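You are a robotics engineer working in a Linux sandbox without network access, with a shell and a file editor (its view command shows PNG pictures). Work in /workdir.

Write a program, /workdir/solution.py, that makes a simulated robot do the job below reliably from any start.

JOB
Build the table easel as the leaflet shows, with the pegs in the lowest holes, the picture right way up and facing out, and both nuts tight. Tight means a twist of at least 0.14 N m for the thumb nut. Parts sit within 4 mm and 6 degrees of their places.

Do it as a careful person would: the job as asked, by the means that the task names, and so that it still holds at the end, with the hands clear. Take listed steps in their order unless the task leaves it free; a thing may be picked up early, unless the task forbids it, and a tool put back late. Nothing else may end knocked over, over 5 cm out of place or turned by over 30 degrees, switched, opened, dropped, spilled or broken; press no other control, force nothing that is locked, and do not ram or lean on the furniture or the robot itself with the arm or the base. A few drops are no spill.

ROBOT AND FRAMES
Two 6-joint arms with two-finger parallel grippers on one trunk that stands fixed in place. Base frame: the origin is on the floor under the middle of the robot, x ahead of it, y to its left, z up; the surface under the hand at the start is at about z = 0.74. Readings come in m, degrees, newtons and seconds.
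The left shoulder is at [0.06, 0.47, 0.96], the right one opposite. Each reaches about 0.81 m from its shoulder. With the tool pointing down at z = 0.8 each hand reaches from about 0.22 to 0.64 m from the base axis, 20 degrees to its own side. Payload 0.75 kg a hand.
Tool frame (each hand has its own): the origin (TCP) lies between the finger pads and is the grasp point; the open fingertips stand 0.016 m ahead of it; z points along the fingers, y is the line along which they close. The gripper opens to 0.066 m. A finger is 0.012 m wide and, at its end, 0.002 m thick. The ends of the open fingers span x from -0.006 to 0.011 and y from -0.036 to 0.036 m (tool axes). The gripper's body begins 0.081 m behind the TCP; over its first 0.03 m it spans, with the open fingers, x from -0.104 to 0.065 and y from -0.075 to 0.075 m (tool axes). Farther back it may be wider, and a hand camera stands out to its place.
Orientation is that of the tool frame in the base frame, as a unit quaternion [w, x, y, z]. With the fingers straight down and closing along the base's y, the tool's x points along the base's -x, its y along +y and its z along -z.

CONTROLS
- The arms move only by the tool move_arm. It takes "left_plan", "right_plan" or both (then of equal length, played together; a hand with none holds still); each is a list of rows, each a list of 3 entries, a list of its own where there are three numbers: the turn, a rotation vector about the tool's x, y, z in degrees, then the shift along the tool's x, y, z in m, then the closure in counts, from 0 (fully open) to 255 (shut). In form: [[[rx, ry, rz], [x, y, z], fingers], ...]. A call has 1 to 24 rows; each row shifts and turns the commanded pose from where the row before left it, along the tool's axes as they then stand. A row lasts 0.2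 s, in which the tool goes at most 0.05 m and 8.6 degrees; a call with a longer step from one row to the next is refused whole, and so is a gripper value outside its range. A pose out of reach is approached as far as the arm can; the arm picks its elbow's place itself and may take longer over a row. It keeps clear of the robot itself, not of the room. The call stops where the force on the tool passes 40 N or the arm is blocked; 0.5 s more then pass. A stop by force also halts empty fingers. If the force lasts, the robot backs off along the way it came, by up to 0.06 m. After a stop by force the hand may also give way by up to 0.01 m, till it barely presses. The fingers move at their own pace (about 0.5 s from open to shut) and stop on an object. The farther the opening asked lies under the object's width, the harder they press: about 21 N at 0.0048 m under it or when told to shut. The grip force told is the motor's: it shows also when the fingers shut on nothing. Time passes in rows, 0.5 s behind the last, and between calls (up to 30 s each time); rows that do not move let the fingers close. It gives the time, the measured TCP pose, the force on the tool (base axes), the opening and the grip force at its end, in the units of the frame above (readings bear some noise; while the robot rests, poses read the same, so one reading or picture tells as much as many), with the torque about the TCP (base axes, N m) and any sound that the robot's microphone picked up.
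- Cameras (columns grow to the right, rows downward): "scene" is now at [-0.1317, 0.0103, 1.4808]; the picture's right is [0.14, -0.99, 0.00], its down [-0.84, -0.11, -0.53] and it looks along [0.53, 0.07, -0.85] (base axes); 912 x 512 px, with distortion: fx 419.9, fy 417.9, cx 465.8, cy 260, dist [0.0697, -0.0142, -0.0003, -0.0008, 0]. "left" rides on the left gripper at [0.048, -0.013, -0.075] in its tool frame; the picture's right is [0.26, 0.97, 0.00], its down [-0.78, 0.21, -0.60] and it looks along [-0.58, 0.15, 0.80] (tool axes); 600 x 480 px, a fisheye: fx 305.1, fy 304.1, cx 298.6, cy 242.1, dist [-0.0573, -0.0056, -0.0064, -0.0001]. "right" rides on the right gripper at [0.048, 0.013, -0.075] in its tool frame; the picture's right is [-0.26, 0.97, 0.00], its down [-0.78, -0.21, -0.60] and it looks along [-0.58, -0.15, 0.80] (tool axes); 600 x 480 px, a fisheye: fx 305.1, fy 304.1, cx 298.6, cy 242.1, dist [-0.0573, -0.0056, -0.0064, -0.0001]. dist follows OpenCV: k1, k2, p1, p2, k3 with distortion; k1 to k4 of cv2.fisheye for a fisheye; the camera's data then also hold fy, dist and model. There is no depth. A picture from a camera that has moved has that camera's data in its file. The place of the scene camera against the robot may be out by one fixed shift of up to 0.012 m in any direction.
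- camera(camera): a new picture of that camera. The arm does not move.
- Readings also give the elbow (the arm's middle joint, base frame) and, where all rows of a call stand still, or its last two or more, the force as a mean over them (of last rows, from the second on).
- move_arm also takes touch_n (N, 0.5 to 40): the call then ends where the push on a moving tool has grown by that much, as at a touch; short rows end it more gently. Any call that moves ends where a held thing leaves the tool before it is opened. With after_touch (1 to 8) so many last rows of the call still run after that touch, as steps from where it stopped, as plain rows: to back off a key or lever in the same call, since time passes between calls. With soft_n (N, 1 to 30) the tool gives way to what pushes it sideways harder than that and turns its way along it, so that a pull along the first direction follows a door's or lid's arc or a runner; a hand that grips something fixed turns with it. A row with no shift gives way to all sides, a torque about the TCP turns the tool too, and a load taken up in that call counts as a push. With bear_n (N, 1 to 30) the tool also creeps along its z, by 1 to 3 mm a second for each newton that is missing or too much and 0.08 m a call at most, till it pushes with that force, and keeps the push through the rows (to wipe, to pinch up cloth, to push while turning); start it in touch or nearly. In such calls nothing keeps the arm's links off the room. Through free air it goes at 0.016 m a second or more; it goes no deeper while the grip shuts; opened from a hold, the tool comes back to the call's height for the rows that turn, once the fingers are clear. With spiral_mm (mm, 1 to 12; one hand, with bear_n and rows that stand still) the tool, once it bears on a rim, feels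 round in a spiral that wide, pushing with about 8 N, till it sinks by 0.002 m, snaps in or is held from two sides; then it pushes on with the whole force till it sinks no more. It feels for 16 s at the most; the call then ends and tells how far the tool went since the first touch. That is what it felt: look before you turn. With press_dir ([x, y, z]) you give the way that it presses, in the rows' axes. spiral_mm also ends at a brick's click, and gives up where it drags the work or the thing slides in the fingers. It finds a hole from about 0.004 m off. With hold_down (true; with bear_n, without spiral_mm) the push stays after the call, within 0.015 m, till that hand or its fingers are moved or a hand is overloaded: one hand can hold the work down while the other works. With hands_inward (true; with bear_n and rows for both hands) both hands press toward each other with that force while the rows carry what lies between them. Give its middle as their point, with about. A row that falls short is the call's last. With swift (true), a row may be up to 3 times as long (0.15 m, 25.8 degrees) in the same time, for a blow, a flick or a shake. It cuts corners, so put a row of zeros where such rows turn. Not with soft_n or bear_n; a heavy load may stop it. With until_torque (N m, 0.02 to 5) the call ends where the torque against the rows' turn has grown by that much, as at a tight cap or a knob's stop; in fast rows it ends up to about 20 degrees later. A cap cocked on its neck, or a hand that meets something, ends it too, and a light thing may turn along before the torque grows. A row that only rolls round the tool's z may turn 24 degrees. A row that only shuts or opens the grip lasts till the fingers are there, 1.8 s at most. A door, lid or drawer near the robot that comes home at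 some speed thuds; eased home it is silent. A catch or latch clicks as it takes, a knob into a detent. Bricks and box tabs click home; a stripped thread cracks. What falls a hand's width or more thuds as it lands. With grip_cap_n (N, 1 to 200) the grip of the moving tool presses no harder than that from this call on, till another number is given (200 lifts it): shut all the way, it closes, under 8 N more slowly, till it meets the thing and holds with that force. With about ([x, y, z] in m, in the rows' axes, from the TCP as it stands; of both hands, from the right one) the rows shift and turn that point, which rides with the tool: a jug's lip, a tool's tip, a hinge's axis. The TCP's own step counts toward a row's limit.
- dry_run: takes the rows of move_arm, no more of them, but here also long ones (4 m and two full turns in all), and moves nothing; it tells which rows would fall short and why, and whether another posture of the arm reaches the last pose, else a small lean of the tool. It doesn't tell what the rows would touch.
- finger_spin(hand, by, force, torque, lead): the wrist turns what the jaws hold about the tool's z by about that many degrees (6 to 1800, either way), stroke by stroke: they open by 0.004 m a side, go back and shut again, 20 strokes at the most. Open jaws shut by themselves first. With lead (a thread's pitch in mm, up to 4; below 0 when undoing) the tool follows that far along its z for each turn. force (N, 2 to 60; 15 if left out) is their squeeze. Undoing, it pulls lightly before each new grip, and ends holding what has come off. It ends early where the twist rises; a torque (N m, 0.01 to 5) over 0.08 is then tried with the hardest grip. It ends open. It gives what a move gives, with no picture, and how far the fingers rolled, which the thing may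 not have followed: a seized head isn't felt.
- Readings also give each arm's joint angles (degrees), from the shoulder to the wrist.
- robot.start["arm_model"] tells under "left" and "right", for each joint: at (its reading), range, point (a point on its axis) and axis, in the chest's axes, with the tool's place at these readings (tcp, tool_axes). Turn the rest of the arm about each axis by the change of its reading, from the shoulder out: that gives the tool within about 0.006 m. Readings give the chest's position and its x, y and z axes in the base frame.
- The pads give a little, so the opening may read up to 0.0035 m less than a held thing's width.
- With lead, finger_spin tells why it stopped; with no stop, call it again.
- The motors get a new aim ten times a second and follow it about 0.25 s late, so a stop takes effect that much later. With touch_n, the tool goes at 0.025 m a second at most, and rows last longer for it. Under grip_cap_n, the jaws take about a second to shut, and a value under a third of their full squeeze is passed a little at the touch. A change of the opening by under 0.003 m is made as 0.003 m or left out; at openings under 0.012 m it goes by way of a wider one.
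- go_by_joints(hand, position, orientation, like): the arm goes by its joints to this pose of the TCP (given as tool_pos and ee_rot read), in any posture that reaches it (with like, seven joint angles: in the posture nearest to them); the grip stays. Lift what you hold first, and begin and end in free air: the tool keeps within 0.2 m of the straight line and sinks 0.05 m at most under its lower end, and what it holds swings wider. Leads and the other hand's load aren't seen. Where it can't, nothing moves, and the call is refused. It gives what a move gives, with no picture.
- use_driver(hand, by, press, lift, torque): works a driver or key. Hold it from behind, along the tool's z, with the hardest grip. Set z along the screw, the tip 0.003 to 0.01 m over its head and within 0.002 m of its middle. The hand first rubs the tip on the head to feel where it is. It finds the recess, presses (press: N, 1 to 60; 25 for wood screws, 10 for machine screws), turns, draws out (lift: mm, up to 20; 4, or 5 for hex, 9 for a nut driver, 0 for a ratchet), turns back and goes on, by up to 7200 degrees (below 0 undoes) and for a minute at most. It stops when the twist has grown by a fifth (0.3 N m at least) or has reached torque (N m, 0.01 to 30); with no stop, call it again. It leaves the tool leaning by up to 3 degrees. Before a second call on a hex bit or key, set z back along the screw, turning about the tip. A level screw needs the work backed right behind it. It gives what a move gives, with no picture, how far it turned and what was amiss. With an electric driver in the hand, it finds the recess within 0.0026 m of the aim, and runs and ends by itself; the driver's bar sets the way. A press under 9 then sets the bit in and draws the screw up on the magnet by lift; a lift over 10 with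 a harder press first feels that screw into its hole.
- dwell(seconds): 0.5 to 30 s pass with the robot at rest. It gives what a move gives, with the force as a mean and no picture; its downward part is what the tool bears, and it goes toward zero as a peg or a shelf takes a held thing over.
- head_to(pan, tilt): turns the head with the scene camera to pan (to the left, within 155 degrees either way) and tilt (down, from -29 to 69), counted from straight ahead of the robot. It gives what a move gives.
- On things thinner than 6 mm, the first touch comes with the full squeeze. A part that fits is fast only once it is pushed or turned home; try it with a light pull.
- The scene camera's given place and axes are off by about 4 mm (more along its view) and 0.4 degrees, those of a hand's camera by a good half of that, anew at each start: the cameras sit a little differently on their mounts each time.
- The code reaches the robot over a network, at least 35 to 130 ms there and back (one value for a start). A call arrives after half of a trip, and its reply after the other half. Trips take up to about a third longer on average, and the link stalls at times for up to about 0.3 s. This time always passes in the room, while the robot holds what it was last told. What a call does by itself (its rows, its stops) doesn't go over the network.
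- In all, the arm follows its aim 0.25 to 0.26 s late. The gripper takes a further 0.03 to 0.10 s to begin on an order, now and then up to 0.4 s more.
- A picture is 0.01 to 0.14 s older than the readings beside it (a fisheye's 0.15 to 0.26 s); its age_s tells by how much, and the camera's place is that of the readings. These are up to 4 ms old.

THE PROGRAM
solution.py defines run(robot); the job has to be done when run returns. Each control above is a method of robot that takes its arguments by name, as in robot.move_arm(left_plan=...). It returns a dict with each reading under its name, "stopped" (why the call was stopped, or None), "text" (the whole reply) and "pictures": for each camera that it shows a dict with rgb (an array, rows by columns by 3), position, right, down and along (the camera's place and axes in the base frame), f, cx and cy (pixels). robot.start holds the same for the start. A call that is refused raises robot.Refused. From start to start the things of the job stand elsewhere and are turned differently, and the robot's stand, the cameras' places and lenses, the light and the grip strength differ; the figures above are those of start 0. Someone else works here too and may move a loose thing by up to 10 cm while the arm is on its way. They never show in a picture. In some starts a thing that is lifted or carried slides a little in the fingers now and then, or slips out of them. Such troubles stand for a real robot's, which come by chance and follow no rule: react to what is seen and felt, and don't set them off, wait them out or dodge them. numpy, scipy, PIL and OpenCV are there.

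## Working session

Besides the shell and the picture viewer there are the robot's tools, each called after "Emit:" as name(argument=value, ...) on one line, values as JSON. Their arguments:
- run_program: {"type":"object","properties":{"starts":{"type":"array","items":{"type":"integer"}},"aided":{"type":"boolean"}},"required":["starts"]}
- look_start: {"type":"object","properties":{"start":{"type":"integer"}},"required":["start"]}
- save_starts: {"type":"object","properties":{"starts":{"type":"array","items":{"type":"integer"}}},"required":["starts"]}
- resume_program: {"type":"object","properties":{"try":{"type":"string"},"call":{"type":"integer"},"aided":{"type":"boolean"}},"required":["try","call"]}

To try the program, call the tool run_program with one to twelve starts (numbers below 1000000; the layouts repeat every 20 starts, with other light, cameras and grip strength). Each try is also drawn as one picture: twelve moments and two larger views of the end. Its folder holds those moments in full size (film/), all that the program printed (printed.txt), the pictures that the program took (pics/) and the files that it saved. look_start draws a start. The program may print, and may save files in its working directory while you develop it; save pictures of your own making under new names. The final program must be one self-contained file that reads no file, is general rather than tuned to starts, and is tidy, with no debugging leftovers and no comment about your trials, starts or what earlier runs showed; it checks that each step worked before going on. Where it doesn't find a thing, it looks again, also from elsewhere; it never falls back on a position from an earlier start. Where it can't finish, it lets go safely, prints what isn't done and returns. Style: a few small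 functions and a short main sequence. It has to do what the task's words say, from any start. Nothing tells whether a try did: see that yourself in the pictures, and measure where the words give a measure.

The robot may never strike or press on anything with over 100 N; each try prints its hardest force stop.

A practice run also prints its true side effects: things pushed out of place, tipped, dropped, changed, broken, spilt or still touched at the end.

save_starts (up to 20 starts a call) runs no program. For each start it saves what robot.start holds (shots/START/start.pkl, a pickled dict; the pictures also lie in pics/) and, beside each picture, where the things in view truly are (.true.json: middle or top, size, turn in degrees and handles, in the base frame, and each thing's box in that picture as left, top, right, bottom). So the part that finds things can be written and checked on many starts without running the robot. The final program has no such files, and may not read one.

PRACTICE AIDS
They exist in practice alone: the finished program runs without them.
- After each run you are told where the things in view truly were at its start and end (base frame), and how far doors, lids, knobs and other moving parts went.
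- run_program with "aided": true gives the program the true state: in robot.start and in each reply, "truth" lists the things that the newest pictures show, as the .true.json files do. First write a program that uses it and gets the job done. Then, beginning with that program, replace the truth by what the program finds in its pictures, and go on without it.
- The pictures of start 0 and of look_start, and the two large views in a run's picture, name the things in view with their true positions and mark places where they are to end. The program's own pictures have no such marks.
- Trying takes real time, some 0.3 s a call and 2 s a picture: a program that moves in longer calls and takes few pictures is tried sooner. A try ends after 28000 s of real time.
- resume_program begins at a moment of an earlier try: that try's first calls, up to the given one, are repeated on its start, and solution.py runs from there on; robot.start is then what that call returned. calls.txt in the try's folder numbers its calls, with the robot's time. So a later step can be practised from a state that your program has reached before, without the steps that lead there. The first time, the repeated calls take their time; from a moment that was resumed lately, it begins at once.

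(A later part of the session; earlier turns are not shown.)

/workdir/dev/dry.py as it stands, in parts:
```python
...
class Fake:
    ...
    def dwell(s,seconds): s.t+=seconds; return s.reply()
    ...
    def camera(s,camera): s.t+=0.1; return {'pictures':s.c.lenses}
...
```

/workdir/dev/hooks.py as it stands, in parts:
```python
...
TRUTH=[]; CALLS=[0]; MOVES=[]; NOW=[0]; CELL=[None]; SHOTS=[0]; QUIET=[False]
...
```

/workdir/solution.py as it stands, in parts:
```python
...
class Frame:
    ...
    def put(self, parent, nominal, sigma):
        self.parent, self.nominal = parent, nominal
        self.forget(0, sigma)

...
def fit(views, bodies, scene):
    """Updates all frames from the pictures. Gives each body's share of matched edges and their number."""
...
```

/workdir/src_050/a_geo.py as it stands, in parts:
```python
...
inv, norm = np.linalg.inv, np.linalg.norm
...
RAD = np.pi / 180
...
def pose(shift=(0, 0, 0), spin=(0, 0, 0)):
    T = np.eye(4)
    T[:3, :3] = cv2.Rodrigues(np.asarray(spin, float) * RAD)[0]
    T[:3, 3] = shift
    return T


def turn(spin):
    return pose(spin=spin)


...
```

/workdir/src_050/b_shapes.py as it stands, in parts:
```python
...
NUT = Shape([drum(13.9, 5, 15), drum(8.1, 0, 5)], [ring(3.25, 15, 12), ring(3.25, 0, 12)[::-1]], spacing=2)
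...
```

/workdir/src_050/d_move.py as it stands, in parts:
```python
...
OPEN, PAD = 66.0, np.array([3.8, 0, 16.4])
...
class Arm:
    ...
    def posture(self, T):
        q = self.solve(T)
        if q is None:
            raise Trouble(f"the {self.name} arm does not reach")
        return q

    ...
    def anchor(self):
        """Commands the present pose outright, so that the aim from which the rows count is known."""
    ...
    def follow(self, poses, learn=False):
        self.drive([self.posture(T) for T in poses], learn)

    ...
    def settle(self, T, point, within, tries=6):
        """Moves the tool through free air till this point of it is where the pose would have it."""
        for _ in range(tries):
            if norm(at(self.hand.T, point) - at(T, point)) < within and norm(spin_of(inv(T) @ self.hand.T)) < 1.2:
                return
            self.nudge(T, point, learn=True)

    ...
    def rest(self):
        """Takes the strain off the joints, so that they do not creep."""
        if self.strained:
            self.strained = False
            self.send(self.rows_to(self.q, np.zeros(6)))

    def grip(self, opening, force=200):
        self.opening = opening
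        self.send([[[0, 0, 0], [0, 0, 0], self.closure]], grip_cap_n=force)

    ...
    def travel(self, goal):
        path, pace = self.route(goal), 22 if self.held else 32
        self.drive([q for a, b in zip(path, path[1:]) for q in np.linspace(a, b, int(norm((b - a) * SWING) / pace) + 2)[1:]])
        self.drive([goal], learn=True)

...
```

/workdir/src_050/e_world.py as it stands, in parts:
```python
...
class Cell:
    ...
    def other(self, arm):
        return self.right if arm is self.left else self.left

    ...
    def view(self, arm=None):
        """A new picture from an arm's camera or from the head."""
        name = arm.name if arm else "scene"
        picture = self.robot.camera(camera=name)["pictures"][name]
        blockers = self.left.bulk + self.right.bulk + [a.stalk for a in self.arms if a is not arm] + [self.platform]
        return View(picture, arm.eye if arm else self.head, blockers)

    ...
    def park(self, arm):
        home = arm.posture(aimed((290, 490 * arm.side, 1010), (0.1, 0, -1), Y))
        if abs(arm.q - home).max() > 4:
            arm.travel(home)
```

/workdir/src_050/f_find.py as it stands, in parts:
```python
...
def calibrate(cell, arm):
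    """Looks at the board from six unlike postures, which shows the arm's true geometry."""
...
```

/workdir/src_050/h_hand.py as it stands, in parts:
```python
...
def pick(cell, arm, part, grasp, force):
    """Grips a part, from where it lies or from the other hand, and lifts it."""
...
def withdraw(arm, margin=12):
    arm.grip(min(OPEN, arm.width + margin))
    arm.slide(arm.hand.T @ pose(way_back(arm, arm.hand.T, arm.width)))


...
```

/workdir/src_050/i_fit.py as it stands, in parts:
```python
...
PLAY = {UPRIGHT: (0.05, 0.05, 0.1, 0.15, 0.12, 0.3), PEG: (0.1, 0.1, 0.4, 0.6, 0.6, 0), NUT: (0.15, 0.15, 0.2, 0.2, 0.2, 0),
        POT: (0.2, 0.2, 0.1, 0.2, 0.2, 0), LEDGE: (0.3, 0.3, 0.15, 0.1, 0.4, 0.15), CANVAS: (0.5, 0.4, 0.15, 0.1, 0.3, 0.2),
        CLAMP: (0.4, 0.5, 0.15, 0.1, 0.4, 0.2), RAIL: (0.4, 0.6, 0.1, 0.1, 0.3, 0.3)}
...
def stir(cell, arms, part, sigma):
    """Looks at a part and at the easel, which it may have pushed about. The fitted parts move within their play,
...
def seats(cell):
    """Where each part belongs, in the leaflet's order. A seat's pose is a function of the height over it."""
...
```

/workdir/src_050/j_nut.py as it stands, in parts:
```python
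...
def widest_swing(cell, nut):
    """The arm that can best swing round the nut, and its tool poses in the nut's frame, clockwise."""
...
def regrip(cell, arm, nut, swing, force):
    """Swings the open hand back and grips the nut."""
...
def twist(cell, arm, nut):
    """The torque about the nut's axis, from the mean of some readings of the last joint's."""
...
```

View /workdir/v/a.png

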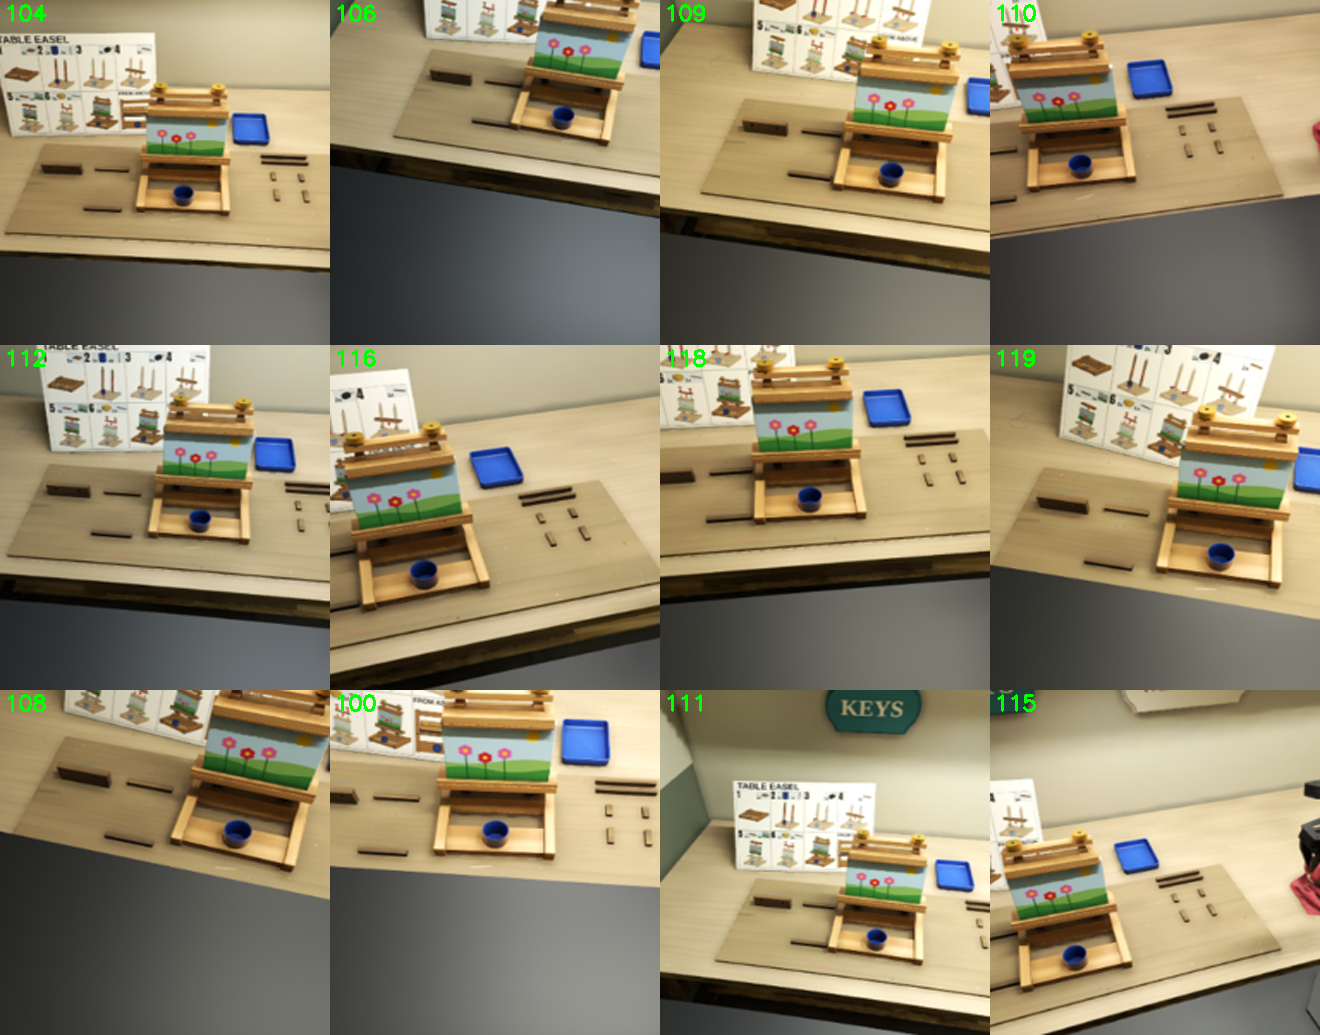

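```bash
cd /workdir/dev; cat build.py; cat hooks.py | head -70; grep -l "twist(" s*.py; tail -3 ../runs/050_start110/calls.txt ../runs/050_start115/calls.txt; sed -n 90,135p ../src/j_nut.py; grep -n "def stir" -A14 ../src/i_fit.py
```

```text
"usage: build.py steps.py [snapshot]"
import sys,glob,base64
src=''.join(open(f).read() for f in sorted(glob.glob('/workdir/src/[a-y]_*.py')))
st=base64.b64encode(open(glob.glob(sys.argv[2])[0],'rb').read()).decode() if len(sys.argv)>2 else ''
open('/workdir/solution.py','w').write(src+open('/workdir/dev/dbg.py').read()+open('/workdir/dev/hooks.py').read()+open(sys.argv[1]).read()+'\nSTATE=%r\n'%st)
print(len(st),glob.glob(sys.argv[2]) if st else '')
import io
TRUTH=[]; CALLS=[0]; MOVES=[]; NOW=[0]; CELL=[None]; SHOTS=[0]; QUIET=[False]
class Spy:
    def __init__(s,robot): s.robot=robot; s.start=robot.start; s.Refused=robot.Refused; s.last=robot.start
    def __getattr__(s,name):
        def call(**kw):
            r=getattr(s.robot,name)(**kw); CALLS[0]+=1; NOW[0]=r.get('t',NOW[0])
            if 'truth' in r and name=='camera': TRUTH.append((CALLS[0],NOW[0],kw['camera'],r['truth']))
            if name!='camera':
                s.last=r
                ex=[x for x in r['text'].split('\n') if not x.startswith(('hardest press','stops so far','left_','right_','chest','head','t:','left joints','right joints'))]
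                if ex or r['stopped']: log('!!',r['stopped'],ex)
            return r
        return call
LOGF=[]
def log(*a):
    if not LOGF: LOGF.append(open('log.txt','a') if RUN[0] else None)
    print('[%d %.0fs]'%(CALLS[0],NOW[0]),*a,flush=True,file=LOGF[0])
    if RUN[0] and a and str(a[0]).startswith(('=====','!!','done','pegs')): print('[%d %.0fs]'%(CALLS[0],NOW[0]),*a[:2],flush=True)
RUN=[False]
class P(pickle.Pickler):
    def persistent_id(s,o):
        if isinstance(o,Spy): return 'ROBOT'
        if isinstance(o,Shape) or (isinstance(o,type) and o.__module__==Frame.__module__):
            for k,v in globals().items():
                if v is o: return k
                if k in('FINGERS','KNUCKLES') and o in v: return '%s[%d]'%(k,v.index(o))
def dumps(x): f=io.BytesIO(); P(f).dump(x); return f.getvalue()
def loads(b,robot=None):
    class U(pickle.Unpickler):
        def persistent_load(s,k): return robot if k=='ROBOT' else eval(k,globals())
    return U(io.BytesIO(b)).load()
def snap(c,tag='',extra=None):
    keep=c.lenses,getattr(c,'views',None); c.views=[]
    c.lenses={k:{**p,'rgb':np.zeros(p['rgb'].shape,np.uint8)} for k,p in c.lenses.items()}
    open(('pre_%04d.pkl'%CALLS[0]) if tag=='pre' else 'snap_%d%s.pkl'%(CALLS[0],tag and '_'+tag),'wb').write(zlib.compress(dumps((c,Frame.every,Frame.error,Frame.cov.astype(np.float32) if tag=='pre' else Frame.cov,CALLS[0],extra)),1)); c.lenses,c.views=keep
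def restore(b,robot=None):
    c,Frame.every,Frame.error,Frame.cov,CALLS[0],extra=loads(zlib.decompress(b),robot); CELL[0]=c; c.extra=extra; Frame.cov=Frame.cov.astype(float)
    c.__dict__.setdefault('matches',{})
    return c
def bare(v):
    w=View(v.picture,v.eye,v.blockers); w.fixed=v.fixed; return w
def hook():
    global fit
    look0,fit0,drive0=Cell.look,fit,Arm.drive
    def look(c,arms,*first):
        for a in arms: a.rest()
        if SAVE: snap(c,'pre',(arms,first))
        r=look0(c,arms,*first); n=names(c)
        log('look',[a.name[0] for a in arms],' '.join('%s %.2f'%('+'.join(n[b] for b in g[0]) if len(g[0])<3 else 'easel',v) for g,v in zip(first,r)))
        cv2.imwrite('look_%04d.jpg'%CALLS[0],np.hstack([overlay(v,c.scene,c.scene,1.5) for v in c.views]),[cv2.IMWRITE_JPEG_QUALITY,85])
        return r
    def drive(a,path,learn=False,**kw):
        q0=a.q; drive0(a,path,learn,**kw); MOVES.append((a.name,q0,np.array(path[-3:]),inverse(inv(a.mount)@a.aim),a.q,learn,bool(a.held)))
    Cell.look,Arm.drive=look,drive
SAVE=True
def state(a,T=None,tag=''):
    r=a.cell.robot.last; e='' if T is None else six(inv(T)@a.hand.T)
    log(tag,a.name[0],'err',e,'q',a.q.round(),'F',r[a.name+'_contact_force'],'w %.1f'%a.width)
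def run(robot):
    import traceback
    RUN[0]=True; hook(); robot=Spy(robot)
    if STATE: c=restore(base64.b64decode(STATE),robot); c.note(robot.start) if 'left_tool_pos' in robot.start else 0
    else: c=CELL[0]=Cell(robot)
    try: steps(c)
    except Exception: print(traceback.format_exc()[-900:])
    snap(c,'end'); pickle.dump(MOVES,open('moves.pkl','wb')); pickle.dump(TRUTH,open('truth.pkl','wb'))


# ---------------------------------------------------------------- truing up

RUN_UP, BACK = 14, pose(-Z * 20)


def pusher(arm, obstacles, frame, spot, way):
    """How much room shut fingertips have at best to push along way at a spot of this frame, and the tool's pose there."""
    trunk = Obstacles([(PLATFORM, arm.cell.platform.T)])

    def room(T):
        skew, start = abs(T[:3, 0] @ way), frame @ pose(-way * RUN_UP) @ T
        postures = [arm.solve(P) for P in (start @ BACK, start, frame @ T) if T[:3, 2] @ way > 0.6 and skew < 0.45]
        if not postures or any(q is None for q in postures):
            return -99
        *far, near = (arm.body(q, 0) for q in postures)
        return min(obstacles.gap(near) + 2.5, obstacles.gap(near[:3] + far[0]) / 2.5, trunk.gap(far[0] + far[1]) / 2 - 6,
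                   *(slack(q) / 2 for q in postures), 6 - 6 * skew)

    poses = [aimed(spot, rng.normal(way, 0.5), rng.normal(size=3)) @ pose(X * rng.uniform(-3, 3) - PAD) for _ in range(1500)]
    for spread in (8, 4, 2):
        best = sorted(poses, key=room)[-5:]
        poses = best + [pose(spot, rng.normal(0, spread, 3)) @ pose(-np.array(spot)) @ T for T in best * 20]
    return max(((room(T), T) for T in poses), key=lambda option: option[0])


def advance(cell, arm, tool, distances):
    """Brings shut fingertips to the tool poses for these distances, with a look at the easel before each."""
    arm.grip(0)
    arm.travel(arm.posture(tool(-RUN_UP) @ BACK))
    for distance in distances:
        stir(cell, [arm], cell.ledge, PLAY[LEDGE])
        arm.settle(tool(distance), PAD, 1, 3)
        log('  advance',arm.name,distance,at(inv(tool(distance))@arm.hand.T,PAD)-PAD,'base',six(inv(cell.board.T)@cell.base.T)[[0,1,5]])


def steady(cell, arm, swept):
    """Holds the base down by a runner, clear of what the other hand will sweep."""
    obstacles = cell.obstacles(None, also=swept)
    room, T = max((pusher(arm, obstacles, cell.base.T, (x, 100 * arm.side, 37), -Z) for x in (-20, -45)), key=lambda o: o[0])
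    log('steady',arm.name,room)
    if room < 0.5:
        raise Trouble("the base cannot be held")
    advance(cell, arm, lambda distance: cell.base.T @ pose(-Z * distance) @ T, (-RUN_UP, 4))
    arm.nudge(cell.base.T @ pose(-Z * 8) @ T, PAD)
18:def stir(cell, arms, part, sigma):
19-    """Looks at a part and at the easel, which it may have pushed about. The fitted parts move within their play,
20-    and some creep along one axis. Gives the part's matched share."""
21-    cell.stand.forget(0.85)
22-    for other in cell.easel:
23-        other.forget([1 if axis == CREEPS.get(other.shape) else 0.9 for axis in range(6)])
24-    doubts = [(other, PLAY[other.shape]) for other in cell.easel if other is not part]
25-    posts = [([other], [(other, play)]) for other, play in doubts if other.shape is UPRIGHT]
26-    rest = [(other, play) for other, play in doubts if other.shape is not UPRIGHT]
27-    groups = [([cell.base], [(cell.base, NUDGED)])] + [([other for other, _ in rest], rest + [(cell.stand, ROCKED)])] * bool(rest)
28-    shares = sight(cell, arms, part, sigma, *groups, *posts)
29-    if shares[0] < 0.68 and refit(cell.views, [cell.base] + cell.easel, cell.scene, [(cell.base, np.multiply(NUDGED, 2))]) < 0.5:
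30-        raise Trouble("the base is not where it was")
31-    return shares[-1]
32-tail: option used in invalid context -- 3
```

```bash
cd /workdir/dev; export OMP_NUM_THREADS=1; for s in 110 115 108; do tail -n 1 ../runs/050_start$s/calls.txt; done
cat > s24.py <<'E'
_run=run
class Proxy:
    def __init__(s,robot):
        s.robot=robot; r=robot.dwell(seconds=.5)
        s.start=dict(r,pictures={n:robot.camera(camera=n)['pictures'][n] for n in ('scene','left','right')})
    def __getattr__(s,n): return getattr(s.robot,n)
def run(robot): _run(Proxy(robot))
def steps(c):
    def truth(cam='scene'): return c.robot.camera(camera=cam)['truth']
    T=truth(); a,b=sorted([np.array(t['centre'])*1000 for t in T if t['name']=='easel upright'],key=lambda p:p[1])
    yaw=np.arctan2(a[0]-b[0],b[1]-a[1])/RAD; B=pose((*((a+b)/2)[:2],749),Z*yaw)@pose(-X*32)
    bx=min((339,389,439,489),key=lambda x:abs(B[0,3]-35-x)); by=min((-50,0,50),key=lambda y:abs(B[1,3]-12-y))
    c.board.put(None,pose((bx,by,749)),(2,2,1,0,0,.5)); c.base.put(c.board,inv(c.board.T)@B,(2,2,.2,.2,.2,1))
    c.stand.nominal=c.stand.nominal@turn(Y*.8)
    for p,s in seats(c).items():
        p.put(s.bearer,inv(s.bearer.T)@s.pose(0),.5)
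        if p not in c.scene: c.scene.append(p)
    fit([c.view()],c.scene,c.scene)
    for arm in c.arms: arm.anchor()
    for arm in c.arms:
        calibrate(c,arm); c.park(arm)
    print('pegs',{(tuple(t['centre']),t['tilt']) for _,_,_,ts in TRUTH for t in ts if 'peg' in t['name']})
    for nut in c.nuts:
        arm,swing=widest_swing(c,nut); c.park(c.other(arm)); arm.grip(42)
        arm.travel(arm.posture(nut.T@swing[0]@pose(-Z*25))); stir(c,[arm],nut,PLAY[NUT]); arm.settle(nut.T@swing[0],PAD,2)
        def yaws():
            T=truth(arm.name); pick=lambda n:min([t for t in T if t['name']==n],key=lambda t:norm(np.array(t['centre'][:2])*1000-nut.T[:2,3]),default={}).get('yaw')
            return pick('thumb nut'),pick('easel head rail')
        y0=yaws(); regrip(c,arm,nut,swing,200); out=[('free',y0),('gripped','%.2f'%twist(c,arm,nut),yaws())]; w=arm.width
        for k in range(1,9):
            arm.follow([nut.T@turn(-Z*1.5*k)@swing[0]]); out.append((1.5*k,'%.2f'%twist(c,arm,nut),'w%.1f'%(arm.width-w),yaws()))
        print('nut',arm.name,*out)
        arm.rest(); arm.grip(42); withdraw(arm,0); c.park(arm)
    print('pegs',{(tuple(t['centre']),t['tilt']) for _,_,_,ts in TRUTH for t in ts if 'peg' in t['name']})
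E
python build.py s24.py
```

```text
1578 2342.2 s move_arm
1645 2542.8 s move_arm
1437 2264.8 s move_arm
0 
```

Emit:
resume_program(try="050_start110", call=1578, aided=true)

```text
start 110: the program ran to its end; ended at 2620 s after 203 calls; force stops 0; side effects: none; picture: runs/051_start110/film.png
truly, at the start (base frame, m): easel upright middle [0.378, 0.215, 0.769], turned -90.0 degrees; ledge peg middle [0.428, 0.393, 0.777], turned -90.0 degrees; easel upright middle [0.378, 0.265, 0.769], turned -90.0 degrees; ledge peg middle [0.428, 0.337, 0.777], turned -90.0 degrees; canvas ledge middle [0.293, -0.215, 0.761], turned -90.0 degrees; flower canvas middle [0.514, -0.215, 0.812], turned -90.0 degrees; canvas clamp bar middle [0.377, -0.215, 0.762], turned -90.0 degrees; easel head rail middle [0.452, -0.168, 0.763], turned 81.0 degrees; blue dipper pot middle [0.519, 0.387, 0.772], turned 41.0 degrees; thumb nut middle [0.258, 0.373, 0.756], turned 131.0 degrees; thumb nut middle [0.317, 0.44, 0.756], turned -170.0 degrees; easel base middle [0.419, 0.05, 0.776], turned -90.0 degrees; easel work board middle [0.389, 0.05, 0.764], turned -90.0 degrees; easel leaflet middle [0.694, 0.304, 0.873], turned -87.0 degrees
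truly, at the end (base frame, m): easel upright middle [0.459, -0.006, 0.898], turned 88.0 degrees; easel upright middle [0.463, 0.113, 0.897], turned 87.0 degrees; ledge peg middle [0.443, -0.006, 0.83], turned -90.0 degrees; canvas ledge middle [0.444, 0.054, 0.85], turned -92.0 degrees; flower canvas middle [0.446, 0.052, 0.918], turned -92.0 degrees; canvas clamp bar middle [0.465, 0.053, 0.983], turned -92.0 degrees; easel head rail middle [0.479, 0.052, 1.016], turned 88.0 degrees; blue dipper pot middle [0.351, 0.056, 0.779], turned -81.0 degrees; thumb nut middle [0.482, 0.112, 1.03], turned 127.0 degrees; thumb nut middle [0.478, -0.007, 1.03], turned 138.0 degrees; painted red t-shirt middle [0.377, -0.566, 0.772], its own corners (two of the hem, then the upper outer ends) [[0.298, -0.57, 0.741], [0.37, -0.562, 0.741], [0.426, -0.664, 0.741], [0.322, -0.489, 0.741]], the middle of its top edge [0.461, -0.588, 0.745], 21% lying open; fabric paint middle [0.374, -0.86, 0.831], turned -90.0 degrees; folded painted t-shirt middle [0.395, -0.855, 0.771], turned -89.0 degrees
pegs {((0.443, -0.006, 0.83), 85), ((0.448, 0.114, 0.83), 85)}
nut right ('free', (140.0, 88.0)) ('gripped', '-0.05', (140.0, 88.0)) (1.5, '0.11', 'w0.0', (140.0, 88.0)) (3.0, '0.09', 'w0.0', (139.0, 88.0)) (4.5, '0.25', 'w0.3', (139.0, 88.0)) (6.0, '0.26', 'w0.3', (139.0, 88.0)) (7.5, '0.19', 'w0.3', (138.0, 88.0)) (9.0, '0.20', 'w0.3', (138.0, 88.0)) (10.5, '0.33', 'w0.3', (138.0, 88.0)) (12.0, '0.25', 'w0.3', (138.0, 88.0))
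nut left ('free', (127.0, 88.0)) ('gripped', '0.08', (127.0, 88.0)) (1.5, '0.11', 'w0.0', (127.0, 88.0)) (3.0, '0.09', 'w-0.3', (127.0, 88.0)) (4.5, '0.05', 'w-0.6', (127.0, 88.0)) (6.0, '0.09', 'w-0.6', (127.0, 88.0)) (7.5, '0.02', 'w-0.8', (127.0, 88.0)) (9.0, '0.03', 'w-1.1', (127.0, 88.0)) (10.5, '0.15', 'w-1.4', (127.0, 88.0)) (12.0, '0.14', 'w-1.4', (127.0, 88.0))
pegs {((0.443, -0.006, 0.83), 85), ((0.442, -0.006, 0.83), 86), ((0.448, 0.114, 0.83), 85), ((0.447, 0.114, 0.83), 85)}
```

```bash
cd /workdir/dev; sed -i 's/for k in range(1,9):/for k in range(1,9 if arm is c.right else 19):/; s/for nut in c.nuts:/for nut in c.nuts[::-1]:/' s24.py; python build.py s24.py
```

```text
0 
```

Emit:
resume_program(try="050_start110", call=1578, aided=true)

```text
start 110: the program ran to its end; ended at 2679 s after 265 calls; force stops 0; side effects: none; picture: runs/052_start110/film.png
truly, at the start (base frame, m): easel upright middle [0.378, 0.215, 0.769], turned -90.0 degrees; ledge peg middle [0.428, 0.393, 0.777], turned -90.0 degrees; easel upright middle [0.378, 0.265, 0.769], turned -90.0 degrees; ledge peg middle [0.428, 0.337, 0.777], turned -90.0 degrees; canvas ledge middle [0.293, -0.215, 0.761], turned -90.0 degrees; flower canvas middle [0.514, -0.215, 0.812], turned -90.0 degrees; canvas clamp bar middle [0.377, -0.215, 0.762], turned -90.0 degrees; easel head rail middle [0.452, -0.168, 0.763], turned 81.0 degrees; blue dipper pot middle [0.519, 0.387, 0.772], turned 41.0 degrees; thumb nut middle [0.258, 0.373, 0.756], turned 131.0 degrees; thumb nut middle [0.317, 0.44, 0.756], turned -170.0 degrees; easel base middle [0.419, 0.05, 0.776], turned -90.0 degrees; easel work board middle [0.389, 0.05, 0.764], turned -90.0 degrees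; easel leaflet middle [0.694, 0.304, 0.873], turned -87.0 degrees
truly, at the end (base frame, m): easel upright middle [0.458, -0.006, 0.898], turned 87.0 degrees; easel upright middle [0.463, 0.113, 0.898], turned 87.0 degrees; canvas ledge middle [0.443, 0.054, 0.85], turned -92.0 degrees; flower canvas middle [0.446, 0.052, 0.918], turned -92.0 degrees; canvas clamp bar middle [0.464, 0.053, 0.983], turned -92.0 degrees; easel head rail middle [0.478, 0.052, 1.016], turned 88.0 degrees; blue dipper pot middle [0.351, 0.057, 0.779], turned -81.0 degrees; thumb nut middle [0.482, 0.112, 1.03], turned 120.0 degrees; thumb nut middle [0.477, -0.007, 1.03], turned 138.0 degrees; painted red t-shirt middle [0.377, -0.566, 0.772], its own corners (two of the hem, then the upper outer ends) [[0.298, -0.57, 0.741], [0.37, -0.562, 0.741], [0.426, -0.664, 0.741], [0.322, -0.489, 0.741]], the middle of its top edge [0.461, -0.588, 0.745], 21% lying open; fabric paint middle [0.374, -0.86, 0.831], turned -90.0 degrees; folded painted t-shirt middle [0.395, -0.855, 0.771], turned -89.0 degrees
pegs {((0.443, -0.006, 0.83), 85), ((0.448, 0.114, 0.83), 85)}
nut left ('free', (127.0, 88.0)) ('gripped', '-0.10', (127.0, 88.0)) (1.5, '0.10', 'w0.0', (127.0, 88.0)) (3.0, '0.09', 'w-0.3', (127.0, 88.0)) (4.5, '0.05', 'w-0.3', (127.0, 88.0)) (6.0, '0.00', 'w-0.6', (127.0, 88.0)) (7.5, '0.09', 'w-0.8', (127.0, 88.0)) (9.0, '0.06', 'w-1.1', (127.0, 88.0)) (10.5, '0.04', 'w-1.4', (127.0, 88.0)) (12.0, '0.12', 'w-1.4', (127.0, 88.0)) (13.5, '0.25', 'w-1.4', (127.0, 88.0)) (15.0, '0.26', 'w-1.4', (126.0, 88.0)) (16.5, '0.32', 'w-1.4', (126.0, 88.0)) (18.0, '0.37', 'w-1.4', (125.0, 88.0)) (19.5, '0.39', 'w-1.1', (124.0, 88.0)) (21.0, '0.45', 'w-1.1', (123.0, 88.0)) (22.5, '0.40', 'w-0.8', (122.0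, 88.0)) (24.0, '0.42', 'w-0.8', (122.0, 88.0)) (25.5, '0.37', 'w-0.8', (121.0, 88.0)) (27.0, '0.36', 'w-0.6', (120.0, 88.0))
nut right ('free', (140.0, 88.0)) ('gripped', '0.08', (140.0, 88.0)) (1.5, '0.31', 'w0.0', (140.0, 88.0)) (3.0, '0.28', 'w0.0', (140.0, 88.0)) (4.5, '0.28', 'w0.0', (139.0, 88.0)) (6.0, '0.33', 'w0.3', (139.0, 88.0)) (7.5, '0.13', 'w0.3', (139.0, 88.0)) (9.0, '0.35', 'w0.3', (139.0, 88.0)) (10.5, '0.24', 'w0.3', (138.0, 88.0)) (12.0, '0.32', 'w0.3', (138.0, 88.0))
pegs {((0.442, -0.006, 0.83), 86), ((0.443, -0.006, 0.83), 86), ((0.448, 0.114, 0.83), 85), ((0.443, -0.006, 0.83), 85), ((0.442, -0.005, 0.83), 86)}
```

```bash
cd /workdir; cp solution_050.py solution.py; cmp solution.py runs/050_start110/solution.py && echo "same as the tested file"; grep -n -E "open\(|pickle|truth|[^.]log\(|snap\(|start[0-9]|imread|import " solution.py
```

```text
same as the tested file
6:from collections import namedtuple
7:from contextlib import contextmanager, suppress
8:from functools import cached_property
9:from itertools import groupby, product
11:import cv2
12:import numpy as np
13:from scipy.spatial import ConvexHull
14:from scipy.spatial.transform import Rotation
```

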